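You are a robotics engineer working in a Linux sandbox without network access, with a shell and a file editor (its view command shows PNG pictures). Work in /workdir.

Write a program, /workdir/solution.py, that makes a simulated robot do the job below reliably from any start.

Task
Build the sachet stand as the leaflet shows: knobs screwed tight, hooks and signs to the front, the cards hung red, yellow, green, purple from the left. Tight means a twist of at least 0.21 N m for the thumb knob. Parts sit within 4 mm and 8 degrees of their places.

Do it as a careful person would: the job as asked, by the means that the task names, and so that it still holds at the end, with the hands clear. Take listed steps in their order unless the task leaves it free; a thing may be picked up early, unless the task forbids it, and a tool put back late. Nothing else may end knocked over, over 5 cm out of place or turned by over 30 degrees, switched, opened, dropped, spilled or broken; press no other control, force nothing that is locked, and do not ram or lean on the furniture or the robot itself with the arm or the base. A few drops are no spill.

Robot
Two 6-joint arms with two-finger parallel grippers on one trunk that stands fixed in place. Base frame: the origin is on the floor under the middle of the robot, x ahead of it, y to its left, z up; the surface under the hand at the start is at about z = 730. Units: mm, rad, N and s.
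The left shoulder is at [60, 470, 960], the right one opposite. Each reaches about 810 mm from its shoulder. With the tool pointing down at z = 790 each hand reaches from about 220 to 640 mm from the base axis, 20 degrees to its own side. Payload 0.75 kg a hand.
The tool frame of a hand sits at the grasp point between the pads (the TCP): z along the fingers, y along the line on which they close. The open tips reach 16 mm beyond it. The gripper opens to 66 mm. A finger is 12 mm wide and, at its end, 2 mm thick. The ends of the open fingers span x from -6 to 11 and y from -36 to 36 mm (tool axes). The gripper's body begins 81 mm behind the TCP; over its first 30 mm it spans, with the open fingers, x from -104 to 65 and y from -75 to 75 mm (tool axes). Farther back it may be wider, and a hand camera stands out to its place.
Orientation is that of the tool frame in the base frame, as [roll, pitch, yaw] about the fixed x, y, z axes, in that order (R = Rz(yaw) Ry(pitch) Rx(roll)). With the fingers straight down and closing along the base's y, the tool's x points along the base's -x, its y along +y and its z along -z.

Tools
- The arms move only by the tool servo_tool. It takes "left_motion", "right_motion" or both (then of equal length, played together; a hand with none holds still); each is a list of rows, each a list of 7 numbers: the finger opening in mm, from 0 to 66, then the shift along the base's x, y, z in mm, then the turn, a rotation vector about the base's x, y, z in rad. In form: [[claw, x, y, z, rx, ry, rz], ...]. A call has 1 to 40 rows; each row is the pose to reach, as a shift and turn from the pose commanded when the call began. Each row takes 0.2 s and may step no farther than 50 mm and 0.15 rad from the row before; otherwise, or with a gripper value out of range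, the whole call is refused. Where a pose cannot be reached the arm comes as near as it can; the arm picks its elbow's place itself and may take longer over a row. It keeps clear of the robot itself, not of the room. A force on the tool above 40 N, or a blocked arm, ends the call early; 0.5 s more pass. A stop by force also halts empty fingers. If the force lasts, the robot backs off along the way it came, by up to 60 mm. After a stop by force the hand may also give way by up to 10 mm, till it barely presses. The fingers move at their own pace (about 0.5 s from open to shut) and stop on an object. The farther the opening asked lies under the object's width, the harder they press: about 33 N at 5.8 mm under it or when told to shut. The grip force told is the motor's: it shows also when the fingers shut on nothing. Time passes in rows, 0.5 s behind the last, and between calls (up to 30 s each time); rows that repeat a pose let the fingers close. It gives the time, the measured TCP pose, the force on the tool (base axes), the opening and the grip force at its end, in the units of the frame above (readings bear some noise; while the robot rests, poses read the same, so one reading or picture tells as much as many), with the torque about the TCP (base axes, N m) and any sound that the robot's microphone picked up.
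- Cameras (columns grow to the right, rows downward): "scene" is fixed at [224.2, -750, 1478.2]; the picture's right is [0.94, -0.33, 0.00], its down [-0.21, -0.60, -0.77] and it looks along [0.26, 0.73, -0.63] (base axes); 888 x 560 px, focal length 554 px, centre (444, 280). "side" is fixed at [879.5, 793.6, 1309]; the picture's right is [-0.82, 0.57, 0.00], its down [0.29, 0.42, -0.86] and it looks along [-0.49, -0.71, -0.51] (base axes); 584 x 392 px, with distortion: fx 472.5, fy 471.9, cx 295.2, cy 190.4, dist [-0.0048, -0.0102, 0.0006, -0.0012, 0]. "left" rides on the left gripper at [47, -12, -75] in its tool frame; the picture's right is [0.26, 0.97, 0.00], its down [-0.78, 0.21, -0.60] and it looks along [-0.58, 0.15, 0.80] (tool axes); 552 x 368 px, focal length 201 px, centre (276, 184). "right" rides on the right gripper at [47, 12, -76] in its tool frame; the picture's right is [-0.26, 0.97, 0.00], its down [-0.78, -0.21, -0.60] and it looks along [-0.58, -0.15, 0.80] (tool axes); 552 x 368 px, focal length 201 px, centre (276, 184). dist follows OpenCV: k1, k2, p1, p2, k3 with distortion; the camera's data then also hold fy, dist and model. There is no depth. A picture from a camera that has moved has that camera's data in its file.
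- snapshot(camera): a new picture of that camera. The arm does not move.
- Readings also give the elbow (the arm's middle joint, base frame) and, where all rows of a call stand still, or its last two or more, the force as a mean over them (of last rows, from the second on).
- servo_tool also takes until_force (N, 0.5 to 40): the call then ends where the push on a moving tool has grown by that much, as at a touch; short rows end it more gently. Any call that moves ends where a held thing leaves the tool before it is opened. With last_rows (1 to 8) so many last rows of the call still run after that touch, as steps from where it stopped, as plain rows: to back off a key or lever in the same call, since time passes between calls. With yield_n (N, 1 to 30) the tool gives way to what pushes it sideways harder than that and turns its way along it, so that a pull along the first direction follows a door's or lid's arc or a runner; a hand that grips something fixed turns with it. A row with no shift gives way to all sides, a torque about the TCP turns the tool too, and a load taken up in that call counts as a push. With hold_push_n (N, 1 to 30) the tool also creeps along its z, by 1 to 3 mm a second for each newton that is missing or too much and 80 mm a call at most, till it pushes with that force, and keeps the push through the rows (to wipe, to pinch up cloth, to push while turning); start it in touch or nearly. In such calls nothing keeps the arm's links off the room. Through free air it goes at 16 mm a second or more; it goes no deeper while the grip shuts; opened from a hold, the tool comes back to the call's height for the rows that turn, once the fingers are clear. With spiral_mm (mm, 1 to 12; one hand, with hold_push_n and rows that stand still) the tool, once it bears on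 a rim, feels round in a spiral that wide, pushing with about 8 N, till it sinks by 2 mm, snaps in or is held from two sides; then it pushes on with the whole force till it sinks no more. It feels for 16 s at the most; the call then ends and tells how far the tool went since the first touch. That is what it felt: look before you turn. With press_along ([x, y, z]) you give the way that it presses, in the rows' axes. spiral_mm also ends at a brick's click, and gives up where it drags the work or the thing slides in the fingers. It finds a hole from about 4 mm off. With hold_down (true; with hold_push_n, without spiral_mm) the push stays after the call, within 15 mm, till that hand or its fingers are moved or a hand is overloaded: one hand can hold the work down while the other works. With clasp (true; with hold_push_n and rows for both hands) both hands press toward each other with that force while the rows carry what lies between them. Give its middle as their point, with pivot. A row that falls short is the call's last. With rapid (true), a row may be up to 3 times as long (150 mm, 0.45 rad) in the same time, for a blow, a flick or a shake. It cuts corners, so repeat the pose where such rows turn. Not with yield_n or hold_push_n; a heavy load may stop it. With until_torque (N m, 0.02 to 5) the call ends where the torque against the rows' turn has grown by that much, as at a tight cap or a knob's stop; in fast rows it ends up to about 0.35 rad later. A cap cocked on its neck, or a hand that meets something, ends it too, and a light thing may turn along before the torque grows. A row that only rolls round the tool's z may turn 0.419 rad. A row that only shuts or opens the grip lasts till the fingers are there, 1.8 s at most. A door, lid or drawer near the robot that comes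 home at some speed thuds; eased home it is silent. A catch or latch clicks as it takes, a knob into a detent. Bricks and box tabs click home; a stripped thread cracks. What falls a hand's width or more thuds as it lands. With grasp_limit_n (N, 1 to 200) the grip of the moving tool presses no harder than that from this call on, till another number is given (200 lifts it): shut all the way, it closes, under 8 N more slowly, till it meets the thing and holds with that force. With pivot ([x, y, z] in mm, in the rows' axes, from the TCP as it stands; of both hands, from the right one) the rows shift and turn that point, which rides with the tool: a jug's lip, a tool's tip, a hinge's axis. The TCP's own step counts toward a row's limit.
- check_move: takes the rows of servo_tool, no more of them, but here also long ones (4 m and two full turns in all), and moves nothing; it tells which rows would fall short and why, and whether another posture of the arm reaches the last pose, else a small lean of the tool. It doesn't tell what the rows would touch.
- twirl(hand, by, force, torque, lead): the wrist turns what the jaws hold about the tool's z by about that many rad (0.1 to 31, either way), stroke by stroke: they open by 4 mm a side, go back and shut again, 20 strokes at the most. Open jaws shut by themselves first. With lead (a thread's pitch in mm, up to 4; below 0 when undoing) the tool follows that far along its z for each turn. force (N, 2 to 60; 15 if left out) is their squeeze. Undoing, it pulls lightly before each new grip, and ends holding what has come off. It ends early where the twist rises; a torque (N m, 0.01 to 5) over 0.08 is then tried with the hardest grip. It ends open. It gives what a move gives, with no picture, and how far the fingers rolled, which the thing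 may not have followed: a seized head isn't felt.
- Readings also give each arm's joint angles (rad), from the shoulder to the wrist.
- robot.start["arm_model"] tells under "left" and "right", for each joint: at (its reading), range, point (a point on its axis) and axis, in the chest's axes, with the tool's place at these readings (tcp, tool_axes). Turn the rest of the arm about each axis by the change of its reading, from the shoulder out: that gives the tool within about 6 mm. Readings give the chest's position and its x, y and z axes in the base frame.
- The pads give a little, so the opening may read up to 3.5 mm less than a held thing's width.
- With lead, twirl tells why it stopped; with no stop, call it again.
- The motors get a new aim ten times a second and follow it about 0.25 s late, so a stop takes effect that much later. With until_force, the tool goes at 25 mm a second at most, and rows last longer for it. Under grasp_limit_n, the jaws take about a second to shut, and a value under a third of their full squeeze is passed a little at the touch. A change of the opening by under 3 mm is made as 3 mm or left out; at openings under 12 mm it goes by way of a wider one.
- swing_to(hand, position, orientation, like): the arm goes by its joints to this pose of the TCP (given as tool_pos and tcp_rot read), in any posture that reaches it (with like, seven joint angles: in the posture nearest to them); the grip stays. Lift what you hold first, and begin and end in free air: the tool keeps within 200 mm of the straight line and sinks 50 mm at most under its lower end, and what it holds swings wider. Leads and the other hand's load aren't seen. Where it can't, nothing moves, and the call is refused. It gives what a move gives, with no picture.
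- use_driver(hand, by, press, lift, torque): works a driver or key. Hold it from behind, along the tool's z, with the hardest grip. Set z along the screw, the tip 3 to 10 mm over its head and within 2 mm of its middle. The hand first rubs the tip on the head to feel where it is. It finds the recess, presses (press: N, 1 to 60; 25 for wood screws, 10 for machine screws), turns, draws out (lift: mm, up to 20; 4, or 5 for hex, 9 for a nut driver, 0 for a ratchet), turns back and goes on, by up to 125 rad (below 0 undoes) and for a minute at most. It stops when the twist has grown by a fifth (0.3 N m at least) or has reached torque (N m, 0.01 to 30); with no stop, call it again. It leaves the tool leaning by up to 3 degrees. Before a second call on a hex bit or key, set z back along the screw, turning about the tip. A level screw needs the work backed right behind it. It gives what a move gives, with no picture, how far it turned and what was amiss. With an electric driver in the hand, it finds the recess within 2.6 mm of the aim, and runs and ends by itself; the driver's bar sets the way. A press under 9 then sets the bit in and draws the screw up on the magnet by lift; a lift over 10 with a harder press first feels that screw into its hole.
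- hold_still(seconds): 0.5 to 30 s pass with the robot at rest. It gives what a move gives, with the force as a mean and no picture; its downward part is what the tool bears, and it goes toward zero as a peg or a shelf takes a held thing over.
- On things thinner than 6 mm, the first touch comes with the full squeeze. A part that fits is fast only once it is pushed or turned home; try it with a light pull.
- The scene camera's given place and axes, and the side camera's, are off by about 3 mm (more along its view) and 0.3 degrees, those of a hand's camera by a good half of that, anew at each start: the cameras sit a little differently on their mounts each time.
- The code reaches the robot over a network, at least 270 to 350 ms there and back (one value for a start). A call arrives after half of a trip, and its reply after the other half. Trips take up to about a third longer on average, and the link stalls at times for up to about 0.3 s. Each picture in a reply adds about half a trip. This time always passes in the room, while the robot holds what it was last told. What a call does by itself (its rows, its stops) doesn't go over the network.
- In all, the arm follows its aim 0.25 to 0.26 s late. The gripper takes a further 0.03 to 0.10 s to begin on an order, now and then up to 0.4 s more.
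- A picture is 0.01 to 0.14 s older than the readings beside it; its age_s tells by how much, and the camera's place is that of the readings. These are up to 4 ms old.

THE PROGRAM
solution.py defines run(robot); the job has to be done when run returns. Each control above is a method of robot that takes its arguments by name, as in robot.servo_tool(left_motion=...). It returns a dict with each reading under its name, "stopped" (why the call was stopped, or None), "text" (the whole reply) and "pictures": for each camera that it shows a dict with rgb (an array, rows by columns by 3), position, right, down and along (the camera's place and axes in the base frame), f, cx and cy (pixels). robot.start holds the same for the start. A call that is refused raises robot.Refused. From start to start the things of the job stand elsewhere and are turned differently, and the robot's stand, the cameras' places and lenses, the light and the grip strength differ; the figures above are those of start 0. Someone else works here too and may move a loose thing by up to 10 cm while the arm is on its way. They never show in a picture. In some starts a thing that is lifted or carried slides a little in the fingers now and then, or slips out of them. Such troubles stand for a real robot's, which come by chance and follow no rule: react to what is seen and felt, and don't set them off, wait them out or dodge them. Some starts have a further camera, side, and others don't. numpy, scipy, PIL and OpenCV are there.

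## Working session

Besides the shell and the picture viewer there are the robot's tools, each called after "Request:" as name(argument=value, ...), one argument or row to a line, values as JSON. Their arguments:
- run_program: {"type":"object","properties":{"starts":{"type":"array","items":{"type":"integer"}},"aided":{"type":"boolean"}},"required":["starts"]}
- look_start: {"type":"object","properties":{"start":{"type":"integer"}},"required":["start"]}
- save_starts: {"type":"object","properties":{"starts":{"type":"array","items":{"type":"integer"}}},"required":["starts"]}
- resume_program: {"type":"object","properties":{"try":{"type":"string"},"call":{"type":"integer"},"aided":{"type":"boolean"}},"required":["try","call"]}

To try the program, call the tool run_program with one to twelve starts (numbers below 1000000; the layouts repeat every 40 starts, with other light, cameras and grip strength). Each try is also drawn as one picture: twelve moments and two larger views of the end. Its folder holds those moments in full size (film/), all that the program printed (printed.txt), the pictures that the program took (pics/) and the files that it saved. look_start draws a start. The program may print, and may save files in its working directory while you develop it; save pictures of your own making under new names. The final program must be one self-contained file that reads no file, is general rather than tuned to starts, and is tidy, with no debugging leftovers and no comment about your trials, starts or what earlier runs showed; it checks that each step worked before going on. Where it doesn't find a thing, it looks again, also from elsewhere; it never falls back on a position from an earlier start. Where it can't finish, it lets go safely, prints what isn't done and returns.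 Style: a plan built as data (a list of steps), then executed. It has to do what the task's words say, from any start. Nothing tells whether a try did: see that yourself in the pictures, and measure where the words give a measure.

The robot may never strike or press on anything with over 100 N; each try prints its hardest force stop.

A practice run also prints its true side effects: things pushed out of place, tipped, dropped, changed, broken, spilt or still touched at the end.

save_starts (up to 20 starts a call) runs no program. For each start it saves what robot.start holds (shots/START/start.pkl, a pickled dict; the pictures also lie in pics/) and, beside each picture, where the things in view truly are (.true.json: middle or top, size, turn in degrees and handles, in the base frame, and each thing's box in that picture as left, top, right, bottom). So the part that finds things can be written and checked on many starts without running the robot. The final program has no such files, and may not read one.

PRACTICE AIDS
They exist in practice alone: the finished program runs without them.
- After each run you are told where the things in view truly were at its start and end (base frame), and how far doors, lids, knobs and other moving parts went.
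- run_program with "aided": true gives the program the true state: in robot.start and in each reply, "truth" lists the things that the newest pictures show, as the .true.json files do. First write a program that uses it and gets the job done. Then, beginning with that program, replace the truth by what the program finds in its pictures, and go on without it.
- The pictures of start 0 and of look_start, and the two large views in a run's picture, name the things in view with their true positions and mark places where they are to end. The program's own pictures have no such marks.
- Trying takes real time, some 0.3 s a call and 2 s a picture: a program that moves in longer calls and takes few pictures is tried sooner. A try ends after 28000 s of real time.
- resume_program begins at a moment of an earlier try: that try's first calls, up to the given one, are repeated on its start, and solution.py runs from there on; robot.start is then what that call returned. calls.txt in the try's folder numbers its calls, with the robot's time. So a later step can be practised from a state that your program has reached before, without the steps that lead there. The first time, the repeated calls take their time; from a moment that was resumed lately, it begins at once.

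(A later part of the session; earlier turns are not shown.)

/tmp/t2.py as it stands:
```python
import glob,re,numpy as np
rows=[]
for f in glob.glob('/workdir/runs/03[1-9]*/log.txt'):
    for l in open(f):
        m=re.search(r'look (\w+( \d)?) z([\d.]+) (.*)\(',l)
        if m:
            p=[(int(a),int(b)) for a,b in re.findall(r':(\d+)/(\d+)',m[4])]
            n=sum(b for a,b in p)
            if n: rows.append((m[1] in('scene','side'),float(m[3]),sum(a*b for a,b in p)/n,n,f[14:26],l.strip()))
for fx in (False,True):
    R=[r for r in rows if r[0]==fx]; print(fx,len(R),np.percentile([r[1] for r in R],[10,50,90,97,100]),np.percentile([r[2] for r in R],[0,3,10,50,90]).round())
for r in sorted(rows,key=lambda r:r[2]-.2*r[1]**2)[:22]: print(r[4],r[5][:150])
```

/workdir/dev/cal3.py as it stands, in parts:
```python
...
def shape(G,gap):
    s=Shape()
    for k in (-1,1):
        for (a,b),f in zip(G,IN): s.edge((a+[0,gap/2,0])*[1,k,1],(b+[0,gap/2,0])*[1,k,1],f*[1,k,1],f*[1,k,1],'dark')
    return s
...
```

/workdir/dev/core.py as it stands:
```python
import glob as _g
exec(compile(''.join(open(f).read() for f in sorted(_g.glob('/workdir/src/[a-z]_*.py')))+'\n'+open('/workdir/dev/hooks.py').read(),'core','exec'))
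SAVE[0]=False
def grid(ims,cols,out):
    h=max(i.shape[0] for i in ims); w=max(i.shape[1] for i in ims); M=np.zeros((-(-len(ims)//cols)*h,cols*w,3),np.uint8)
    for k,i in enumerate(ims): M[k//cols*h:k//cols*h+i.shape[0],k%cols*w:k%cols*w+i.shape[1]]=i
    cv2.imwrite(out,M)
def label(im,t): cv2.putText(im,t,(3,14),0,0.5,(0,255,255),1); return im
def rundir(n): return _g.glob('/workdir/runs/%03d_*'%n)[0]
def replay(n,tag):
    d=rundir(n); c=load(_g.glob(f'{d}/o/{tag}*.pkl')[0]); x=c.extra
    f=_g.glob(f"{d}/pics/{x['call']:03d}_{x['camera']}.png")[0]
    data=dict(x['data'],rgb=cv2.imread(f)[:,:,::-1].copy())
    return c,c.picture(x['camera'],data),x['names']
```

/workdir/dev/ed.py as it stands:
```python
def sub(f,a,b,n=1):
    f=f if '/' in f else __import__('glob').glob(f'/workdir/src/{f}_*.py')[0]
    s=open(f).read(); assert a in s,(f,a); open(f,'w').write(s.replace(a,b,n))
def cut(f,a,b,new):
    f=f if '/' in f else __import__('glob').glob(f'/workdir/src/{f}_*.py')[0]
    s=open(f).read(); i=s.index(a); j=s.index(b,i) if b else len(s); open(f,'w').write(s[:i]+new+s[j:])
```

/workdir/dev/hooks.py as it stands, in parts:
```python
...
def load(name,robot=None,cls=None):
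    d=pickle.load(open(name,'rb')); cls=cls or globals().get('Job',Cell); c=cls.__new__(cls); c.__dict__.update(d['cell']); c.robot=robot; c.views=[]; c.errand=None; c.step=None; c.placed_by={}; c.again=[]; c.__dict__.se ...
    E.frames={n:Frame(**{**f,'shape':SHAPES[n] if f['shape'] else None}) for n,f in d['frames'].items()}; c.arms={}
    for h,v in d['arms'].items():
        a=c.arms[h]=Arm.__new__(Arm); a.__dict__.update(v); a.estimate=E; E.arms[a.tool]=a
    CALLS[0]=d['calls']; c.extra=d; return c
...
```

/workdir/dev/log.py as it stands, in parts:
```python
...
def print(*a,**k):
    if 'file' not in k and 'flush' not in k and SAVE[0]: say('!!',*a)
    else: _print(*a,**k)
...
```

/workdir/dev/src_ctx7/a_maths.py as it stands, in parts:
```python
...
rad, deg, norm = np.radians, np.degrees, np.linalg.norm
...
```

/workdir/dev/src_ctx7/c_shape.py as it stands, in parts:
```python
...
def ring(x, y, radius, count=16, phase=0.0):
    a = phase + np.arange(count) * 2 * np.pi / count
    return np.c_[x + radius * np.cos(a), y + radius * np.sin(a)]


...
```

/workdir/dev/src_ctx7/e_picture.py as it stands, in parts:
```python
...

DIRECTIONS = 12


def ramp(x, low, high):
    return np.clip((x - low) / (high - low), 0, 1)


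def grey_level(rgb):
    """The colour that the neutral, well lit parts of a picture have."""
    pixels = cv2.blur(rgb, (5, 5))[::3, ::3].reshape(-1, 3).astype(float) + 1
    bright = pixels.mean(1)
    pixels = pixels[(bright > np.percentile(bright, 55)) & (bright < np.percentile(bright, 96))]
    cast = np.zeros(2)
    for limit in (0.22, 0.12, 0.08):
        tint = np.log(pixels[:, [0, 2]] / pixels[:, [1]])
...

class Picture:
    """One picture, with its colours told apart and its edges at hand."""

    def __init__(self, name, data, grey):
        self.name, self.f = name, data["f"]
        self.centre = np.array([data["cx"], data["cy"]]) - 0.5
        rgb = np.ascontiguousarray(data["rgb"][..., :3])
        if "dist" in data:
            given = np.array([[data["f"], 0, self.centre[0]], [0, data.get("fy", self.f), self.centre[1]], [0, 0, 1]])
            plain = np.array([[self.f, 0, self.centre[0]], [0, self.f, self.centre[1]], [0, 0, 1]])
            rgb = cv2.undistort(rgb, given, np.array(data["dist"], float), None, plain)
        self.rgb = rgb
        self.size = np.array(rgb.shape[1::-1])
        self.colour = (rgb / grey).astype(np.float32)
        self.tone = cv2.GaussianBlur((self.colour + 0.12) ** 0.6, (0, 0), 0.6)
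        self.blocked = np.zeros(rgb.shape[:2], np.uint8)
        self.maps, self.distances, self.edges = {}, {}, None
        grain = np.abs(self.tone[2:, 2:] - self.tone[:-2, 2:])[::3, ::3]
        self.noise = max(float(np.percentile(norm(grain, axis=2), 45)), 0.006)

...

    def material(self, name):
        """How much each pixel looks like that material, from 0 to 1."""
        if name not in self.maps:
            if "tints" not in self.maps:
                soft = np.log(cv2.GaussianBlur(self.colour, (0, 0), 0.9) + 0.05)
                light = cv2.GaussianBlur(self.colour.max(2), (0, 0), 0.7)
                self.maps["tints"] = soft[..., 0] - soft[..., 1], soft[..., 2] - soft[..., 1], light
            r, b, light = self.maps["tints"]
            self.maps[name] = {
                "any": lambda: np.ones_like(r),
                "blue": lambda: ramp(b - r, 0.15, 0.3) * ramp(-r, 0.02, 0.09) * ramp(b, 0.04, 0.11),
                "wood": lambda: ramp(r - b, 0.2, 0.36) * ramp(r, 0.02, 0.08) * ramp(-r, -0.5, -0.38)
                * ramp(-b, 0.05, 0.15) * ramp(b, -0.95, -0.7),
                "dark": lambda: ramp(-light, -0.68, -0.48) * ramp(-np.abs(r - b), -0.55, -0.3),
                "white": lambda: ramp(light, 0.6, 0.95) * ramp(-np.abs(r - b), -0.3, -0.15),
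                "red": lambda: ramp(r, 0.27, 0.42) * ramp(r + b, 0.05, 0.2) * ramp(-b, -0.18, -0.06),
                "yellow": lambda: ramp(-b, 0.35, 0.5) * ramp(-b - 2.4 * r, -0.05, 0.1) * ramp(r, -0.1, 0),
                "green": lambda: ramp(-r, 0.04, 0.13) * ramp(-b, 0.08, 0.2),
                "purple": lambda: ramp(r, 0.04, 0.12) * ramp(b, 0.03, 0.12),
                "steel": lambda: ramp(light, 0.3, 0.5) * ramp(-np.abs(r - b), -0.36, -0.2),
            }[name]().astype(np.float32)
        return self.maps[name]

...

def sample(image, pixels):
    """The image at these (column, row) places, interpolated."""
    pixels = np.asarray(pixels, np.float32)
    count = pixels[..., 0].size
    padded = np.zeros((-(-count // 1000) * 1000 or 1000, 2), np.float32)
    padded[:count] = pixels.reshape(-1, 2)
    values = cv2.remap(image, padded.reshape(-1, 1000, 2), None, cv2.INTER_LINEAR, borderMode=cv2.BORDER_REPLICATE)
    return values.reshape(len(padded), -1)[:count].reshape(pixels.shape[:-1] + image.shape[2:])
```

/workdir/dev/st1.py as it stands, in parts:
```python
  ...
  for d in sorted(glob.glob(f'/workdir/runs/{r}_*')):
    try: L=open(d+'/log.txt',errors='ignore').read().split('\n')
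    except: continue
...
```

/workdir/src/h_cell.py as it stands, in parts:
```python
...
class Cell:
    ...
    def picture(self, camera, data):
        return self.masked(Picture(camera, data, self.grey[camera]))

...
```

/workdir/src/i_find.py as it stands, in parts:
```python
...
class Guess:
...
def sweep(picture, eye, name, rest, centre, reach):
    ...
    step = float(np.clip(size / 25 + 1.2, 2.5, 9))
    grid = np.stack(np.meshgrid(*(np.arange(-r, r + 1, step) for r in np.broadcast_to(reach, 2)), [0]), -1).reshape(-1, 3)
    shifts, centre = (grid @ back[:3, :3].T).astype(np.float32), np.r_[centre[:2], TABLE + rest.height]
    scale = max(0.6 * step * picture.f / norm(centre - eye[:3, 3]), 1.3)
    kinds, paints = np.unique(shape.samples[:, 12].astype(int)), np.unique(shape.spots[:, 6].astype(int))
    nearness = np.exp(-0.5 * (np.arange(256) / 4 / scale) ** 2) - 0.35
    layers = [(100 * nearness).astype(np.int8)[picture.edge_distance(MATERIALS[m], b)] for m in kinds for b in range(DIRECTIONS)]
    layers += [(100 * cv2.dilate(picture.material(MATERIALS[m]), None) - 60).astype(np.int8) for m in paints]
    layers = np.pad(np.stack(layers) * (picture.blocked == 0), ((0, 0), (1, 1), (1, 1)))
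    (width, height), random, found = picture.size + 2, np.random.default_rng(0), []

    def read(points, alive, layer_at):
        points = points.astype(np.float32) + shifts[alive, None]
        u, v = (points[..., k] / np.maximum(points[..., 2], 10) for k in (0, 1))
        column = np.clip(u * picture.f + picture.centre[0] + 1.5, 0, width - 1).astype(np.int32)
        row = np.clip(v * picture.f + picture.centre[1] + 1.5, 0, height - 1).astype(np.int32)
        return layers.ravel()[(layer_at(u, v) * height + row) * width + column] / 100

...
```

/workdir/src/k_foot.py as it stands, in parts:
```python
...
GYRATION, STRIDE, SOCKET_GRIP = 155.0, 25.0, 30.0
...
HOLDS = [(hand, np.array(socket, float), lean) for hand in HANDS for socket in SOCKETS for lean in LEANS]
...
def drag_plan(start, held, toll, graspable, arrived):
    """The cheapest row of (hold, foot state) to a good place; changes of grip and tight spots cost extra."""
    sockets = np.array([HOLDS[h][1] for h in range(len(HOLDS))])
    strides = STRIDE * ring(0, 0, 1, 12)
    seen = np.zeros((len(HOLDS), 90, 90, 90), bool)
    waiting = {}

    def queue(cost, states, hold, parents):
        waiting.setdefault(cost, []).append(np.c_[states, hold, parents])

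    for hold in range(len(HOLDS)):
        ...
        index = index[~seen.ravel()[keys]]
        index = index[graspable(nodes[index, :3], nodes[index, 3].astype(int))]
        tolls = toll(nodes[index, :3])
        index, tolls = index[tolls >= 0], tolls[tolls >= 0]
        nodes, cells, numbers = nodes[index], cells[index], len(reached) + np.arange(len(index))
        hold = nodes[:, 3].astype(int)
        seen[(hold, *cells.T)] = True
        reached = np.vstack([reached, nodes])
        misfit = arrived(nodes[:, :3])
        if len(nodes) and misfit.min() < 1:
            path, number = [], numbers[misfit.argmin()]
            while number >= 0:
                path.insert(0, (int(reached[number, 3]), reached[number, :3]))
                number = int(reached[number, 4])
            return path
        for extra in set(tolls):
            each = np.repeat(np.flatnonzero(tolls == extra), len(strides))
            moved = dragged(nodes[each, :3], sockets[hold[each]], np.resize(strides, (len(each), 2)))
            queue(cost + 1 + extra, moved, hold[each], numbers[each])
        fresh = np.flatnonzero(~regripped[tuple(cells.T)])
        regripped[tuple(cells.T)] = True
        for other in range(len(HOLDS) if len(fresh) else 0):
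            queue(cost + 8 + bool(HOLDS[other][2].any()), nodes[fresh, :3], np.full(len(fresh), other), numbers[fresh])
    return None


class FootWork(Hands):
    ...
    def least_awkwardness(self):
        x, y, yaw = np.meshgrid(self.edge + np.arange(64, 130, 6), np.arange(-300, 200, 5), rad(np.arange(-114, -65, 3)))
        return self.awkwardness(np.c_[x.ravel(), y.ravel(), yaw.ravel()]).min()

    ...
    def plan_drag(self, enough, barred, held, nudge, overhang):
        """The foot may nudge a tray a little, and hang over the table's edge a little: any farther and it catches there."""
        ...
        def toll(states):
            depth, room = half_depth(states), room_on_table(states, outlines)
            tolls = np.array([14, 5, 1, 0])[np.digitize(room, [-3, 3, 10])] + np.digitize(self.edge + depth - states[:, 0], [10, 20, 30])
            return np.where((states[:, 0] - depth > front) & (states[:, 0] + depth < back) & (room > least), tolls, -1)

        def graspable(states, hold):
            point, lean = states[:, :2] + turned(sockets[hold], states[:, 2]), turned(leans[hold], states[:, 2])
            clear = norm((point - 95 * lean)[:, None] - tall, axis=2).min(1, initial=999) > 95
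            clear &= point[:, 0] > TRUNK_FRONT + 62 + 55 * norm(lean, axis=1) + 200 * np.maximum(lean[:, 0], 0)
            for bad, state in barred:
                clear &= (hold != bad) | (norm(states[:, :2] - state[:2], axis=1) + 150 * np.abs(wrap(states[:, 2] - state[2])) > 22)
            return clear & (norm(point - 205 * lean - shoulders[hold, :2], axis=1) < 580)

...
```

```bash
cd /workdir; grep -a "left the tool\|slipped out" runs/04[0-5]_*/log.txt | cut -c1-170; grep -ac "took " runs/04[0-5]_*/log.txt | tr '\n' ' ' | sed 's/runs\///g; s/\/log.txt//g'; echo; ls runs/045_start46 | head -20; cat runs/045_start46/printed.txt | tail -5
```

```text
runs/041_start13/log.txt:[90 171]   <servo_tool> row 11 (left hand): the held thing left the tool
runs/041_start20/log.txt:[52 113]   <servo_tool> row 11 (left hand): the held thing left the tool
runs/041_start22/log.txt:[68 156]   <servo_tool> row 12 (right hand): the held thing left the tool
runs/041_start36/log.txt:[163 363]   <servo_tool> row 6 (left hand): the held thing left the tool
runs/041_start36/log.txt:[163 363] !! lay the cross bar on the posts: the bar slipped out of the fingers
runs/041_start7/log.txt:[76 159]   <servo_tool> row 7 (left hand): the held thing left the tool
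runs/041_start7/log.txt:[99 204]   <servo_tool> row 1 (right hand): the held thing left the tool
runs/041_start7/log.txt:[148 280]   <servo_tool> row 6 (left hand): the held thing left the tool
runs/041_start7/log.txt:[190 364]   <servo_tool> row 7 (left hand): the held thing left the tool
runs/041_start7/log.txt:[216 422]   <servo_tool> row 12 (right hand): the held thing left the tool
runs/041_start7/log.txt:[266 504]   <servo_tool> row 7 (left hand): the held thing left the tool
runs/042_start2/log.txt:[238 523]   <servo_tool> row 5 (left hand): the held thing left the tool
runs/042_start2/log.txt:[238 523] !! bring the foot within reach: the foot slipped out of the fingers
runs/042_start22/log.txt:[142 350]   <servo_tool> row 9 (left hand): the held thing left the tool
runs/042_start22/log.txt:[142 350] !! bring the foot within reach: the foot slipped out of the fingers
runs/042_start7/log.txt:[34 92]   <servo_tool> row 9 (left hand): the held thing left the tool
runs/042_start7/log.txt:[34 92] !! bring the foot within reach: the foot slipped out of the fingers
runs/042_start7/log.txt:[51 135]   <servo_tool> row 11 (left hand): the held thing left the tool
runs/042_start7/log.txt:[51 135] !! bring the foot within reach: the foot slipped out of the fingers
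runs/042_start7/log.txt:[168 378]   <servo_tool> row 7 (left hand): the held thing left the tool
runs/042_start7/log.txt:[168 378] !! bring the foot within reach: the foot slipped out of the fingers
runs/042_start7/log.txt:[187 427]   <servo_tool> row 8 (left hand): the held thing left the tool
runs/042_start7/log.txt:[187 427] !! bring the foot within reach: the foot slipped out of the fingers
runs/042_start7/log.txt:[204 470]   <servo_tool> row 8 (left hand): the held thing left the tool
runs/042_start7/log.txt:[204 470] !! bring the foot within reach: the foot slipped out of the fingers
runs/042_start7/log.txt:[237 552]   <servo_tool> row 12 (right hand): the held thing left the tool
runs/042_start7/log.txt:[237 552] !! bring the foot within reach: the foot slipped out of the fingers
runs/044_start47/log.txt:[36 99]   <servo_tool> row 7 (left hand): the held thing left the tool
runs/044_start47/log.txt:[36 99] !! bring the foot within reach: the foot slipped out of the fingers
runs/044_start48/log.txt:[471 1068]   <servo_tool> row 2 (left hand): the held thing left the tool
runs/044_start48/log.txt:[522 1186]   <servo_tool> row 4 (left hand): the held thing left the tool
runs/044_start48/log.txt:[565 1270]   <servo_tool> row 2 (left hand): the held thing left the tool
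runs/044_start48/log.txt:[620 1382]   <servo_tool> row 4 (left hand): the held thing left the tool
runs/044_start48/log.txt:[662 1464]   <servo_tool> row 3 (left hand): the held thing left the tool
runs/044_start51/log.txt:[328 698]   <servo_tool> row 2 (right hand): the held thing left the tool
runs/044_start51/log.txt:[365 758]   <servo_tool> row 4 (right hand): the held thing left the tool
runs/044_start51/log.txt:[403 818]   <servo_tool> row 4 (right hand): the held thing left the tool
runs/044_start51/log.txt:[441 883]   <servo_tool> row 4 (right hand): the held thing left the tool
runs/044_start51/log.txt:[482 951]   <servo_tool> row 4 (right hand): the held thing left the tool
runs/044_start54/log.txt:[89 194]   <servo_tool> row 7 (left hand): the held thing left the tool
runs/044_start54/log.txt:[89 194] !! bring the foot within reach: the foot slipped out of the fingers
runs/044_start62/log.txt:[106 232]   <servo_tool> row 9 (right hand): the held thing left the tool
runs/044_start62/log.txt:[106 232] !! bring the foot within reach: the foot slipped out of the fingers
runs/044_start62/log.txt:[146 306]   <servo_tool> row 9 (left hand): the held thing left the tool
runs/044_start62/log.txt:[146 306] !! bring the foot within reach: the foot slipped out of the fingers
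runs/045_start46/log.txt:[199 459]   <servo_tool> row 7 (left hand): the held thing left the tool
runs/045_start46/log.txt:[199 459] !! bring the foot within reach: the foot slipped out of the fingers
runs/045_start46/log.txt:[836 1862]   <servo_tool> row 7 (left hand): the held thing left the tool
runs/045_start47/log.txt:[37 108]   <servo_tool> row 7 (left hand): the held thing left the tool
runs/045_start47/log.txt:[37 108] !! bring the foot within reach: the foot slipped out of the fingers
040_start1:15 040_start10:0 040_start20:16 040_start25:6 041_start1:17 041_start10:16 041_start13:0 041_start17:17 041_start20:16 041_start22:0 041_start25:17 041_start3:0 041_start36:4 041_start7:1 042_start10:1 042_start13:1 042_start2:1 042_start22:1 042_start29:0 042_start3:0 042_start32:1 042_start35:1 042_start36:1 042_start6:1 042_start7:1 042_start9:1 043_start36:17 044_start43:18 044_start44:4 044_start45:5 044_start46:0 044_start47:18 044_start48:8 044_start49:17 044_start51:6 044_start52:13 044_start54:14 044_start62:12 044_start69:10 045_start44:5 045_start45:0 045_start46:10 045_start47:0 045_start48:0 045_start49:5 045_start51:0 045_start52:20 045_start54:0 045_start62:12 045_start69:0 045_start72:0 
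calls.txt
film
film.png
log.txt
o
pics
printed.txt
s00.pkl
s01.pkl
s02.pkl
s03.pkl
s04.pkl
s05.pkl
s06.pkl
s07.pkl
s08.pkl
s09.pkl
s10.pkl
s11.pkl
solution.py
failed at 12 put a hook into hole 4
```

```bash
cd /workdir; python3 dev/st1.py 044 045 2>&1 | cut -c1-220 | head -70; grep -ah "!!" runs/04[45]_*/log.txt | sed 's/^\[[0-9 ]*\] !! //' | sed 's/^[^:]*: //' | sed 's/[0-9]\+/N/g' | cut -c1-70 | sort | uniq -c | sort -rn | head -40
```

```text
slides: change of TRUE in-tool position between first watch and later / vs nominal
044_start45 292 bar* dt[ 3 0 -5] err[-1 -1 0]; 305 bar* dt[ 3 0 -5] err[0 0 0]
044_start49 817 hook dt[0 0 0] err[-3 0 -4]; 819 hook dt[0 0 0] err[-4 0 -4]; 823 hook dt[-1 0 -1] err[-4 0 -4]; 909 yell dt err[ 3 -2 -15]; 912 yell dt[ 0 0 -1] err[ 3 -2 -16]; 917 yell dt[0 0 0] err[ 3 -2 -16]; 922 yel
044_start52 967 hook* dt[6 0 0] err[10 1 -9]; 971 hook dt[-1 0 1] err[10 2 -7]; 975 hook* dt[-11 2 0] err[ 1 -3 -2]; 982 hook dt[-1 0 1] err[ 2 -12 4]; 994 hook* dt[-10 0 6] err[-4 -2 18]
044_start54 211 post dt err[ 2 2 -14]; 216 post dt[-1 0 1] err[ 1 1 -11]; 221 post dt[-1 0 0] err[ 1 1 -9]; 581 knob* dt[-8 0 6] err[-4 -5 8]; 585 knob* dt[ 9 -1 -9] err[ 1 0 -2]
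045_start44 419 bar* dt err[-4 -5 0]
045_start46 605 knob dt err[ 0 2 -12]; 615 knob dt[0 0 0] err[ 0 0 -5]; 983 hook* dt err[-2 -3 23]; 987 hook* dt[-11 0 0] err[10 -1 25]; 992 hook dt[-1 0 1] err[12 -1 27]; 997 hook dt[0 0 0] err[12 1 26]
045_start49 485 post* dt[-1 0 1] err[2 2 4]; 538 post* dt[6 0 4] err[ -2 -15 21]; 602 post* dt err[ -1 -10 -28]; 607 post* dt[-21 0 0] err[-2 1 -1]; 612 post dt[-1 0 -5] err[-3 0 -8]
045_start52 223 post* dt[-4 0 1] err[3 1 6]; 894 gree* dt[ 2 -2 -8] err[-1 4 -8]; 897 gree dt[ 0 0 -1] err[-1 3 -8]; 911 gree* dt[-3 2 8] err[ 2 0 -1]; 977 purp* dt err[-1 3 5]; 980 purp dt[0 0 0] err[-1 2 5]; 994 purp* 
plate 16 [(1, 16)]
post 37 [(1, 34), (2, 1), (3, 1), (4, 1)]
bar 13 [(0, 1), (1, 3), (2, 2), (3, 5), (5, 1), (6, 1)]
knob 33 [(0, 10), (1, 14), (2, 1), (3, 1), (4, 2), (5, 2), (6, 1), (8, 1), (10, 1)]
hook 48 [(1, 47), (5, 1)]
card 13 [(0, 13)]
header 3 [(1, 1), (2, 2)]
     36 no hand can take the hook N to its place
     28 the foot has been moved
     13 the foot is not to be seen
     12 no hand can take the bar to its place
     10 the left tray has been moved
     10 the hook N is not between the fingers
     10 the fingers did not close on the knob N
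      9 the left arm was stopped: stopped in row N (left hand): the force on t
      8 the left arm does not reach there
      7 the hook N is not where it was
      6 the red card is not to be seen
      6 the left arm cannot go straight there
      6 the hook N is not to be seen
      6 the foot slipped out of the fingers
      5 the yellow card is not to be seen
      5 the right tray has been moved
      5 the left tray is not where it was
      4 the red card is not where it was
      3 the yellow card is not where it was
      3 the yellow card is not between the fingers
      3 the wire has missed the card's hole
      3 the plate is not to be seen
      3 the left tray is not to be seen
      3 the knob N has caught askew
      2 the red card is not between the fingers
      2 the post N is not where it was
      2 the knob N does not go in
      2 the foot is not where it was
      2 the bar is not to be seen
      1 the purple card is not to be seen
      1 the post N is not to be seen
      1 the post N does not sit in its place
      1 the knob N is not where it was
      1 the header is not where it was
      1 the header is not to be seen
      1 the header does not sit in its place
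      1 the foot is not between the fingers
      1 the bar is not where it was
```

```bash
cd /workdir; python3 - <<'E'
import pickle,numpy as np
lay=pickle.load(open('dev/layouts.pkl','rb'))
for n in range(40):
    T=lay[n]['T']; b=T['cross bar'][0]; P=T['square post']
    hs=[h for h in T['display hook'] if h['tilt']>8 or abs(h['centre'][2]-755)>4]
    print(n,'bar',np.round(b['centre']).astype(int),b['yaw'],b['tilt'],'| posts',np.round(np.mean([p['centre'][:2] for p in P],0)).astype(int),P[0]['yaw'],'| hook',[(np.round(h['centre']).astype(int).tolist(),h['yaw'],h['tilt']) for h in hs])
E
```

```text
0 bar [399 453 745] -180.0 32 | posts [532 329] -90.0 | hook []
1 bar [402 473 746] 173.0 4 | posts [576 354] -87.0 | hook []
2 bar [424 429 746] 158.0 5 | posts [570 282] -99.0 | hook []
3 bar [419 386 753] 7.0 0 | posts [538 312] -83.0 | hook [([382, 227, 749], -83.0, 8)]
4 bar [637 270 741] -89.0 15 | posts [584 171] -89.0 | hook [([425, 225, 743], -114.0, 19), ([443, 57, 749], 91.0, 16)]
5 bar [493 281 745] 77.0 0 | posts [545 183] -97.0 | hook []
6 bar [526 427 753] 167.0 0 | posts [603 320] -93.0 | hook [([435, 272, 749], -92.0, 8)]
7 bar [495 468 753] 7.0 0 | posts [616 394] -83.0 | hook [([470, 268, 749], -90.0, 7)]
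8 bar [445 350 753] -6.0 0 | posts [545 251] -96.0 | hook []
9 bar [614 318 750] -3.0 5 | posts [590 209] -91.0 | hook [([484, 262, 743], 88.0, 19)]
10 bar [460 371 753] 3.0 0 | posts [574 288] -87.0 | hook []
11 bar [405 368 753] -6.0 0 | posts [505 269] -96.0 | hook []
12 bar [452 419 745] 98.0 3 | posts [556 302] -87.0 | hook []
13 bar [445 376 753] 3.0 0 | posts [560 294] -87.0 | hook []
14 bar [543 410 744] 15.0 6 | posts [572 280] -95.0 | hook []
15 bar [413 301 753] 2.0 0 | posts [526 218] -88.0 | hook []
16 bar [647 399 742] -23.0 19 | posts [605 274] -100.0 | hook [([430, 239, 749], -100.0, 16)]
17 bar [428 418 753] -1.0 0 | posts [538 329] -91.0 | hook []
18 bar [472 395 746] -18.0 4 | posts [615 270] -90.0 | hook [([465, 209, 750], -86.0, 6)]
19 bar [482 404 749] -2.0 13 | posts [607 268] -98.0 | hook []
20 bar [500 445 745] 94.0 0 | posts [564 354] -93.0 | hook []
21 bar [445 377 753] 10.0 0 | posts [568 308] -80.0 | hook []
22 bar [507 482 753] -4.0 0 | posts [612 387] -94.0 | hook [([422, 257, 742], 76.0, 102)]
23 bar [470 399 750] -16.0 17 | posts [617 271] -93.0 | hook []
24 bar [415 311 753] -4.0 0 | posts [519 216] -94.0 | hook []
25 bar [508 449 750] -164.0 16 | posts [562 330] -87.0 | hook [([406, 358, 750], -84.0, 6)]
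26 bar [412 449 745] -75.0 0 | posts [502 366] -85.0 | hook [([364, 255, 749], 95.0, 8)]
27 bar [491 414 749] -7.0 6 | posts [582 298] -87.0 | hook [([365, 265, 743], -108.0, 19)]
28 bar [352 320 744] -89.0 25 | posts [616 317] -89.0 | hook [([455, 188, 749], -105.0, 8)]
29 bar [407 444 753] -5.0 0 | posts [510 348] -95.0 | hook [([343, 370, 755], -178.0, 90)]
30 bar [400 443 750] -150.0 29 | posts [588 342] -81.0 | hook []
31 bar [469 423 753] 17.0 0 | posts [600 370] -73.0 | hook []
32 bar [495 265 753] 4.0 0 | posts [612 186] -86.0 | hook []
33 bar [430 486 753] -171.0 0 | posts [552 398] -84.0 | hook []
34 bar [526 403 753] -10.0 0 | posts [619 298] -100.0 | hook []
35 bar [455 391 749] 9.0 5 | posts [604 266] -91.0 | hook []
36 bar [436 404 753] 0.0 0 | posts [546 315] -90.0 | hook []
37 bar [565 381 753] 173.0 0 | posts [609 293] -96.0 | hook []
38 bar [479 319 753] -4.0 0 | posts [582 223] -94.0 | hook []
39 bar [452 492 753] -9.0 0 | posts [548 388] -99.0 | hook []
```

```bash
cd /workdir; grep -a "decide foot\|foot has been\|foot is not\|REFOUND foot" runs/045_start52/log.txt runs/045_start46/log.txt runs/045_start62/log.txt runs/044_start49/log.txt | cut -c6-190 | head -50
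```

```text
045_start52/log.txt:[3 0]   decide foot True 8 [3.4 1.7] [3.5 1.7]
045_start52/log.txt:[15 34]   decide foot True 1 [ 5.6  2.  -0.   1.7  3.4]
045_start52/log.txt:[42 145] !! bring the foot within reach: the foot has been moved
045_start52/log.txt:[51 167]   decide foot True 1 [6.2 1.8 1.6]
045_start52/log.txt:[51 167] REFOUND foot None est [420. -57. 755.] y25 t0 truth d[ 1.6  1.3 -0.1] y25 t0
045_start52/log.txt:[954 2187] !! hang the purple card: the foot has been moved
045_start52/log.txt:[961 2204]   decide foot True 1 [2.4 0.9 2. ]
045_start52/log.txt:[961 2204] REFOUND foot None est [331. -53. 755.] y-94 t0 truth d[ 4.4  2.3 -0.2] y-94 t0
045_start52/log.txt:[1040 2386]   decide foot False 1 [-1.2]
045_start52/log.txt:[1040 2386]   decide foot False 12 [ 0.1 -0.4  1.6] [-0.4  0.2  1.5]
045_start52/log.txt:[1042 2392]   decide foot False 8 [ 1.5 -0.9 -0.5  0.1] [ 1.4 -1.  -0.8  0.1]
045_start52/log.txt:[1045 2403]   decide foot False 6 [ 2.  -0.9 -0.4  0.1  1.6] [ 1.9 -1.1 -0.4  0.1  1.6]
045_start52/log.txt:[1048 2412]   decide foot True 9 [ 1.9  1.3 -0.8 -0.5  0.1  1.6] [ 2.   1.3 -0.9 -0.7  0.1  1.6]
045_start52/log.txt:[1107 2543]   decide foot True 1 [ 1.7  1.3  1.1 -0.2  1.3]
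045_start52/log.txt:[1136 2623]   decide foot True 1 [1.8 1.5 0.9 0.5 1. ]
045_start52/log.txt:[1165 2703]   decide foot True 1 [1.2 1.5 1.1 0.5 0.9]
045_start52/log.txt:[1194 2785]   decide foot True 1 [1.3 1.3 0.8 0.3 1. ]
045_start52/log.txt:[1196 2789]   decide foot True 1 [0.4 1.3 1.5 1.1 0.4 1. ]
045_start52/log.txt:[1225 2879]   decide foot True 1 [ 1.5  1.6  1.2 -0.5  0.9]
045_start52/log.txt:[1255 2981]   decide foot True 1 [ 1.5  1.8  1.7 -0.3  0.8]
045_start52/log.txt:[1258 2994]   decide foot False 1 [ 1.1  1.3  2.   1.7 -0.3  0.7]
045_start52/log.txt:[1258 2994]   decide foot False 10 [ 0. -1.] [-1.]
045_start52/log.txt:[1260 3001]   decide foot False 3 [-1.] [-1.7]
045_start52/log.txt:[1262 3007]   decide foot False 3 [-1.3] [-2.5]
045_start52/log.txt:[1265 3017]   decide foot False 4 [-0.1 -3. ] [-0.8 -3.8]
045_start52/log.txt:[1268 3028]   decide foot False 4 [-1.4] [-2.2]
045_start52/log.txt:[1271 3042]   decide foot False 0
045_start52/log.txt:[1274 3055] !! look the stand over: the foot is not to be seen
045_start52/log.txt:[1289 3088]   decide foot False 1 [ 1.2  1.6  1.8 -0.3  0.3]
045_start52/log.txt:[1289 3088]   decide foot False 12 [-1.] [-1.5]
045_start52/log.txt:[1291 3095]   decide foot False 2 [-1.7] [-1.7]
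045_start52/log.txt:[1293 3101]   decide foot False 1 [-0.6 -3.9]
045_start52/log.txt:[1296 3111]   decide foot False 4 [-0.8 -3.6] [ 0.8 -5.5]
045_start52/log.txt:[1299 3122]   decide foot False 4 [-1.1] [-1.4]
045_start52/log.txt:[1302 3136]   decide foot False 0
045_start52/log.txt:[1305 3149] !! look the stand over: the foot is not to be seen
045_start52/log.txt:[1320 3182]   decide foot False 1 [ 1.1  1.3  2.  -0.4  0.5]
045_start52/log.txt:[1320 3182]   decide foot False 12 [-1.2] [-1.3]
045_start52/log.txt:[1322 3189]   decide foot False 4 [-1.1] [-1.4]
045_start52/log.txt:[1324 3196]   decide foot False 4 [-2.3] [-2.4]
045_start52/log.txt:[1327 3206]   decide foot False 4 [-0.3 -3.8] [-0.2 -4.1]
045_start52/log.txt:[1330 3218]   decide foot False 4 [-1.] [-1.1]
045_start52/log.txt:[1333 3231]   decide foot False 0
045_start52/log.txt:[1336 3245] !! look the stand over: the foot is not to be seen
045_start52/log.txt:[1351 3279]   decide foot False 1 [ 1.1  0.7  1.9 -0.3  0.3]
045_start52/log.txt:[1351 3279]   decide foot False 12 [-1.] [-1.1]
045_start52/log.txt:[1353 3286]   decide foot False 3 [-1.3] [-1.7]
045_start52/log.txt:[1355 3293]   decide foot False 3 [-2.3] [-2.8]
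045_start52/log.txt:[1358 3302]   decide foot False 4 [ 0.  -3.4] [ 0.3 -4.9]
045_start52/log.txt:[1361 3314]   decide foot False 4 [-1.1] [-1.4]
```

```bash
cd /workdir; grep -a "<servo_tool>" runs/04[45]_*/log.txt | grep -av "left the tool\|torque" | sed 's/runs\/0//; s/_start/\//; s/\/log.txt//; s/the force on the tool passed its limit at/F/; s/(the readings.*//; s/<servo_tool>//; s/  */ /g' | cut -c1-130 | awk '{print}' | head -70; cat dev/rp.py; cat dev/t2.py; cat dev/why2.py
```

```text
44/43:[51 120] row 3 (right hand): F 40 N 
44/43:[79 166] row 5 (right hand): F 40 N 
44/43:[82 169] row 3 (right hand): F 40 N 
44/43:[110 214] row 10 (right hand): F 40 N 
44/43:[113 218] row 3 (right hand): F 40 N 
44/43:[116 233] row 3 (right hand): F 40 N 
44/43:[119 236] row 3 (right hand): F 40 N 
44/43:[704 1518] left hand out of reach, approached as far as the arm can: row 10 (row 10: the arm would meet the robot's body; sh
44/43:[766 1625] row 8 (left hand): F 40 N 
44/44:[51 138] row 3 (right hand): F 40 N 
44/45:[51 131] row 9 (right hand): F 40 N 
44/46:[71 215] row 12 (left hand): F 40 N 
44/47:[66 150] row 3 (left hand): F 40 N 
44/47:[95 196] row 3 (left hand): F 40 N 
44/48:[482 1090] row 12 (left hand): F 40 N 
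44/48:[532 1206] row 13 (left hand): F 40 N 
44/48:[576 1292] row 14 (left hand): F 40 N 
44/48:[632 1406] row 15 (left hand): F 40 N 
44/48:[675 1490] row 20 (left hand): F 40 N 
44/49:[58 133] row 10 (right hand): F 40 N 
44/49:[61 136] row 2 (right hand): F 40 N 
44/49:[64 140] row 3 (right hand): F 40 N 
44/49:[70 147] row 2 (right hand): F 40 N 
44/49:[90 184] row 3 (left hand): F 40 N 
44/49:[93 187] row 3 (left hand): F 40 N 
44/49:[96 190] row 4 (left hand): F 40 N 
44/49:[99 193] row 3 (left hand): F 40 N 
44/49:[102 203] row 3 (left hand): F 40 N 
44/49:[105 206] row 5 (left hand): F 40 N 
44/49:[108 209] row 3 (left hand): F 40 N 
44/49:[111 212] row 4 (left hand): F 40 N 
44/49:[114 215] row 5 (left hand): F 40 N 
44/49:[117 218] row 4 (left hand): F 40 N 
44/49:[120 221] row 4 (left hand): F 40 N 
44/49:[123 225] row 7 (left hand): F 40 N 
44/49:[126 228] row 5 (left hand): F 40 N 
44/49:[129 231] row 3 (left hand): F 40 N 
44/49:[132 234] row 6 (left hand): F 40 N 
44/49:[604 1225] row 4 (left hand): F 40 N 
44/52:[738 1516] left hand out of reach, approached as far as the arm can: row 17 (row 17: the arm would meet the robot's body; sh
44/52:[740 1518] left hand out of reach, approached as far as the arm can: row 4 (row 4: the arm would meet the robot's body; shor
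44/52:[742 1521] left hand out of reach, approached as far as the arm can: row 7 (row 7: the arm would meet the robot's body; shor
44/52:[743 1523] left hand out of reach, approached as far as the arm can: row 9 (row 9: the arm would meet the robot's body; shor
44/52:[744 1526] left hand out of reach, approached as far as the arm can: row 11 (row 11: the arm would meet the robot's body; sh
44/52:[746 1534] left hand out of reach, approached as far as the arm can: row 17 (row 17: the arm would meet the robot's body; sh
44/52:[747 1538] left hand out of reach, approached as far as the arm can: row 17 (row 17: the arm would meet the robot's body; sh
44/52:[763 1576] left hand out of reach, approached as far as the arm can: row 19 (row 19: the arm would meet the robot's body; sh
44/52:[764 1580] left hand out of reach, approached as far as the arm can: row 16 (row 16: the arm would meet the robot's body; sh
44/52:[765 1584] left hand out of reach, approached as far as the arm can: row 19 (row 19: the arm would meet the robot's body; sh
44/52:[766 1589] left hand out of reach, approached as far as the arm can: row 21 (row 21: the arm would meet the robot's body; sh
44/52:[802 1689] left hand out of reach, approached as far as the arm can: row 11 (row 11: the arm would meet the robot's body; sh
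44/52:[803 1690] left hand out of reach, approached as far as the arm can: row 1 (row 1: the arm would meet the robot's body; shor
44/52:[804 1691] left hand out of reach, approached as far as the arm can: row 1 (row 1: the arm would meet the robot's body; shor
44/52:[806 1694] left hand out of reach, approached as far as the arm can: row 1 (row 1: the arm would meet the robot's body; shor
44/52:[856 1791] left hand out of reach, approached as far as the arm can: row 13 (row 13: the arm would meet the robot's body; sh
44/52:[858 1792] left hand out of reach, approached as far as the arm can: row 1 (row 1: the arm would meet the robot's body; shor
44/52:[860 1794] left hand out of reach, approached as far as the arm can: row 1 (row 1: the arm would meet the robot's body; shor
44/52:[861 1795] left hand out of reach, approached as far as the arm can: row 1 (row 1: the arm would meet the robot's body; shor
44/52:[862 1796] left hand out of reach, approached as far as the arm can: row 1 (row 1: the arm would meet the robot's body; shor
44/52:[863 1798] left hand out of reach, approached as far as the arm can: row 6 (row 6: the arm would meet the robot's body; shor
44/52:[864 1799] left hand out of reach, approached as far as the arm can: row 1 (row 1: the arm would meet the robot's body; shor
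44/52:[865 1800] left hand out of reach, approached as far as the arm can: row 1 (row 1: the arm would meet the robot's body; shor
44/52:[867 1803] left hand out of reach, approached as far as the arm can: row 1 (row 1: the arm would meet the robot's body; shor
44/52:[882 1830] row 5 (left hand): F 40 N 
44/52:[979 2008] row 4 (left hand): F 40 N 
44/52:[985 2015] row 3 (left hand): F 43 N 
44/52:[990 2026] left hand out of reach, approached as far as the arm can: row 23 (row 23: the arm would meet the other arm; short
44/52:[991 2027] left hand out of reach, approached as far as the arm can: row 1 (row 1: the arm would meet the other arm; short b
44/52:[995 2036] the left forearm leant on something, up to 9 N
44/54:[38 93] row 3 (left hand): F 40 N 
from core import *
import glob,re
def pic_of(c,d,f):
    x=pickle.load(open(f,'rb'))
    ps=[p for k in range(x['call']-2,x['call']+60) for p in glob.glob(f"{d}/pics/{k:03d}_{x['camera']}.json")]
    p=min(ps,key=lambda p:norm(np.array(json.load(open(p))['position'])-x['data']['position'])+1e-4*abs(int(os.path.basename(p).split('_')[0])-x['call']-x['call']/90))[:-4]+'png'
    return c.picture(x['camera'],dict(x['data'],rgb=cv2.imread(p)[:,:,::-1].copy()))
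def watches(d,kind):
    """yields (call, cell before the held part's looks, pictures, held name, truth offset, ref offset)"""
    for line in open(d+'/log.txt',errors='ignore'):
        m=re.match(r'\[(\d+) .*held (.*) in tool (.*) \| .*truth d\[(.*?)\].*ref +d\[(.*?)\]',line)
        if not m or kind not in m[2]: continue
        n=int(m[1]); fs=[f for k in range(n-3,n+1) for f in sorted(glob.glob(f'{d}/o/{k:04d}_*.pkl'),key=os.path.getmtime)]
        fs=[f for f in sorted(fs,key=os.path.getmtime) if pickle.load(open(f,'rb'))['names']==[m[2]]]
        fs=[f for f in fs if pickle.load(open(f,'rb'))['calls']==n]
        if not fs: continue
        c=load(fs[0]); yield n,c,[pic_of(c,d,f) for f in fs],m[2],np.array(m[3].split(),float),np.array(m[4].split(),float)-np.array(m[5].split(),float)
from rp import *
for s,tag,f,a in ((62,'s14',Job.fit_hook,0),(44,'s06',Job.fit_bar,None)):
    c=load('../runs/044_start%d/%s.pkl'%(s,tag)); t=time.time()
    class Stop(Exception): pass
    def park(h): raise Stop()
    c.park=park; wf=c.way_for
    def w(name,*k):
        r=wf(name,*k); print(s,name,show(c.pose(name)),round(r[0],1),[(h,n,x.on,type(x).__name__,x.frame(c.estimate)[:3,3].round()) for h,n,x in r[1]],'%.0fs'%(time.time()-t)); return r
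    c.way_for=w
    try: f(c,*([a] if a is not None else []))
    except (Stop,Trouble) as e: print(repr(e))
from rp import *
def why(c,h,T,gap,obs):
    a=c.arms[h]; q=a.solve(T)
    if joint_room(q)<.02 or q[2]<.42: return 'J%d(%.2f,q2 %.2f)'%(np.argmin(np.minimum(q-LOWEST,HIGHEST-q)),joint_room(q),q[2])
    B=a.boxes(q,gap); room=separation(B,obs); room[:10]+=np.tile([4,2,0,0,0],2); i=room.argmin()
    j=int(np.argmin([separation(B[i:i+1],obs[k:k+1])[0] for k in range(len(obs))]))
    return 'ok' if room.min()>=3 else 'b%d:%.0f@%s'%(i,room.min(),obs[j,0].round())
```

```bash
cd /workdir; cp -r src dev/src_ctx11; cat > /tmp/e1.py <<'E'
exec(open('/workdir/dev/ed.py').read())
# ---- memory
sub('e','''class Picture:
    """One picture, with its colours told apart and its edges at hand."""
''','''class Recent(dict):
    """Remembers the arrays that were last worked out, as far as they take little memory."""

    def recall(self, key, make):
        if key in self:
            self[key] = self.pop(key)
        else:
            self[key] = make()
            while sum(array.nbytes for array in self.values()) > 5e7:
                del self[next(iter(self))]
        return self[key]


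class Picture:
    """One picture, with its colours told apart and its edges at hand."""
    recent = Recent()
''')
sub('e','''        self.rgb = rgb
''','''        self.rgb, self.grey, self.token = rgb, grey.astype(np.float32), object()
''')
sub('e','''        self.colour = (rgb / grey).astype(np.float32)
        self.tone = cv2.GaussianBlur((self.colour + 0.12) ** 0.6, (0, 0), 0.6)
''','''        self.tone = cv2.GaussianBlur((rgb / self.grey + 0.12) ** 0.6, (0, 0), 0.6)
''')
sub('e','''        self.maps, self.distances, self.edges = {}, {}, None
''','''        self.edges = None
''')
cut('e','    def material(self, name):','def sample(','''    def tints(self):
        """How much redder and how much bluer than green each pixel is, and how light."""
        colour = self.rgb / self.grey
        soft = np.log(cv2.GaussianBlur(colour, (0, 0), 0.9) + 0.05)
        return np.stack([soft[..., 0] - soft[..., 1], soft[..., 2] - soft[..., 1], cv2.GaussianBlur(colour.max(2), (0, 0), 0.7)])

    def material(self, name):
        """How much each pixel looks like that material, from 0 to 1."""
        return self.recent.recall((self.token, name), lambda: LOOKS[name](*self.recent.recall(self.token, self.tints)))

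    def edge_distance(self, material, direction):
        """The distance to the nearest edge that has the material on the side of that direction."""
        direction %= DIRECTIONS // 2 if material == "any" else DIRECTIONS
        return self.recent.recall((self.token, material, direction), lambda: self.distances(material, direction))

    def distances(self, material, direction):
        if self.edges is None:
            soft = cv2.GaussianBlur(self.tone, (0, 0), 0.7)
            gx, gy = (cv2.Sobel(soft, cv2.CV_32F, *order, scale=1000 / 4) for order in ((1, 0), (0, 1)))
            level = 1000 * (0.022 + 1.1 * self.noise)
            rows, cols = np.nonzero(cv2.Canny(gx.astype(np.int16), gy.astype(np.int16), 0.6 * level, level, L2gradient=True))
            gx, gy = gx[rows, cols], gy[rows, cols]
            self.edges = rows, cols, 0.5 * np.arctan2(2 * (gx * gy).sum(1), (gx * gx - gy * gy).sum(1))
        rows, cols, angles = self.edges
        a = direction * 2 * np.pi / DIRECTIONS
        keep = (np.abs(np.cos(angles - a)) > 0.9) & (self.blocked[rows, cols] == 0)
        pixels, step = np.c_[cols, rows][keep], np.array([np.cos(a), np.sin(a)])
        if material != "any" and len(pixels):
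            near = self.material(material)
            pixels = pixels[np.maximum(sample(near, pixels + 1.5 * step), sample(near, pixels + 3 * step)) > 0.4]
        free = np.ones(self.blocked.shape, np.uint8)
        free[pixels[:, 1], pixels[:, 0]] = 0
        return (np.minimum(cv2.distanceTransform(free, cv2.DIST_L2, 3), 63) * 4).astype(np.uint8)


''')
sub('e','''DIRECTIONS = 12
''','''DIRECTIONS = 12
LOOKS = {
    "any": lambda r, b, light: np.ones_like(r),
    "blue": lambda r, b, light: ramp(b - r, 0.15, 0.3) * ramp(-r, 0.02, 0.09) * ramp(b, 0.04, 0.11),
    "wood": lambda r, b, light: (ramp(r - b, 0.2, 0.36) * ramp(r, 0.02, 0.08) * ramp(-r, -0.5, -0.38)
                                 * ramp(-b, 0.05, 0.15) * ramp(b, -0.95, -0.7)),
    "dark": lambda r, b, light: ramp(-light, -0.68, -0.48) * ramp(-np.abs(r - b), -0.55, -0.3),
    "white": lambda r, b, light: ramp(light, 0.6, 0.95) * ramp(-np.abs(r - b), -0.3, -0.15),
    "red": lambda r, b, light: ramp(r, 0.27, 0.42) * ramp(r + b, 0.05, 0.2) * ramp(-b, -0.18, -0.06),
    "yellow": lambda r, b, light: ramp(-b, 0.35, 0.5) * ramp(-b - 2.4 * r, -0.05, 0.1) * ramp(r, -0.1, 0),
    "green": lambda r, b, light: ramp(-r, 0.04, 0.13) * ramp(-b, 0.08, 0.2),
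    "purple": lambda r, b, light: ramp(r, 0.04, 0.12) * ramp(b, 0.03, 0.12),
    "steel": lambda r, b, light: ramp(light, 0.3, 0.5) * ramp(-np.abs(r - b), -0.36, -0.2)}
''')
sub('i','''    layers = np.pad(np.stack(layers) * (picture.blocked == 0), ((0, 0), (1, 1), (1, 1)))
''','''    layers = np.stack([np.pad(layers.pop(0) * (picture.blocked == 0), 1) for _ in range(len(layers))])
''')
cut('k','    sockets = np.array([HOLDS[h][1]','        misfit = arrived','''    sockets = np.array([socket for _, socket, _ in HOLDS])
    strides = STRIDE * ring(0, 0, 1, 12)
    least = np.full((len(HOLDS), 64, 90, 90), 255, np.uint8)
    reached, regripped, waiting = np.zeros((0, 5), np.float32), np.zeros(least.shape[1:], bool), {}

    def cells_of(nodes):
        return nodes[:, 3].astype(int), *(np.floor(nodes[:, :3] / [15, 15, rad(4)]).astype(int) % least.shape[1:]).T

    def queue(cost, states, hold, parents):
        nodes = np.c_[states, hold, parents].astype(np.float32)
        nodes = nodes[(least[cells_of(nodes)] > cost) & graspable(states, np.asarray(hold))]
        nodes = nodes[np.unique(np.ravel_multi_index(cells_of(nodes), least.shape), return_index=True)[1]]
        if len(nodes):
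            least[cells_of(nodes)] = cost
            waiting.setdefault(cost, []).append(nodes)

    for hold in range(len(HOLDS)):
        queue(0 if hold == held else 8, start[None], [hold], [-1])
    while waiting and (cost := min(waiting)) < 220:
        nodes = np.vstack(waiting.pop(cost))
        nodes = nodes[least[cells_of(nodes)] == cost]
        tolls = toll(nodes[:, :3])
        nodes, tolls = nodes[tolls >= 0], tolls[tolls >= 0]
        (hold, *cells), numbers = cells_of(nodes), len(reached) + np.arange(len(nodes))
        reached = np.vstack([reached, nodes])
''')
sub('k','reached[number, :3]))','reached[number, :3].astype(float)))')
sub('k','for extra in set(tolls):','for extra in set(tolls.tolist()):')
sub('k','~regripped[tuple(cells.T)])','~regripped[tuple(cells)])')
sub('k','regripped[tuple(cells.T)] = True','regripped[tuple(cells)] = True')
E
python3 /tmp/e1.py; cat > dev/t4.py <<'E'
from rp import *
import resource,sys
rss=lambda: resource.getrusage(resource.RUSAGE_SELF).ru_maxrss/1024
print('base',rss())
for s in (45,47,48,51,54,72,49,62):
    c=load('../runs/045_start%d/s02.pkl'%s); t=time.time()
    p=c.plan_drag(c.least_awkwardness()+22,[],None,8,30)
    from itertools import groupby
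    print(s,p and [(k,len(list(v))-1) for k,v in groupby(x[0] for x in p)],'%.1fs'%(time.time()-t),rss())
E
cd dev; python3 t4.py; cd ..; mv src src_new; cp -r dev/src_ctx11 src; cd dev; python3 t4.py; cd ..; rm -r src; mv src_new src
```

```text
base 86.5390625
45 [(4, 4), (16, 14)] 0.4s 105.15625
47 [(0, 6), (6, 2), (0, 5), (18, 9)] 0.5s 106.8828125
48 [(15, 6), (12, 15)] 0.3s 109.86328125
51 [(15, 7), (12, 10)] 0.3s 109.86328125
54 [(0, 7), (18, 7), (0, 3), (17, 8)] 0.5s 110.86328125
72 [(1, 2), (18, 5), (10, 3), (18, 8)] 0.4s 110.86328125
49 [(16, 10), (12, 11), (15, 12), (12, 11)] 0.8s 110.86328125
62 [(5, 7), (2, 6), (19, 14), (3, 10)] 0.6s 110.86328125
base 86.671875
45 [(4, 4), (16, 14)] 0.3s 107.75
47 [(0, 6), (6, 2), (0, 5), (18, 9)] 0.3s 109.8828125
48 [(15, 6), (12, 15)] 0.2s 111.6328125
51 [(15, 7), (12, 10)] 0.2s 112.3828125
54 [(0, 7), (18, 6), (0, 4), (15, 8)] 0.4s 112.5078125
72 [(1, 2), (18, 5), (10, 3), (18, 8)] 0.3s 112.5078125
49 [(16, 9), (12, 11), (15, 11), (12, 13)] 0.6s 116.8828125
62 [(5, 7), (2, 6), (19, 14), (3, 10)] 0.5s 116.8828125
```

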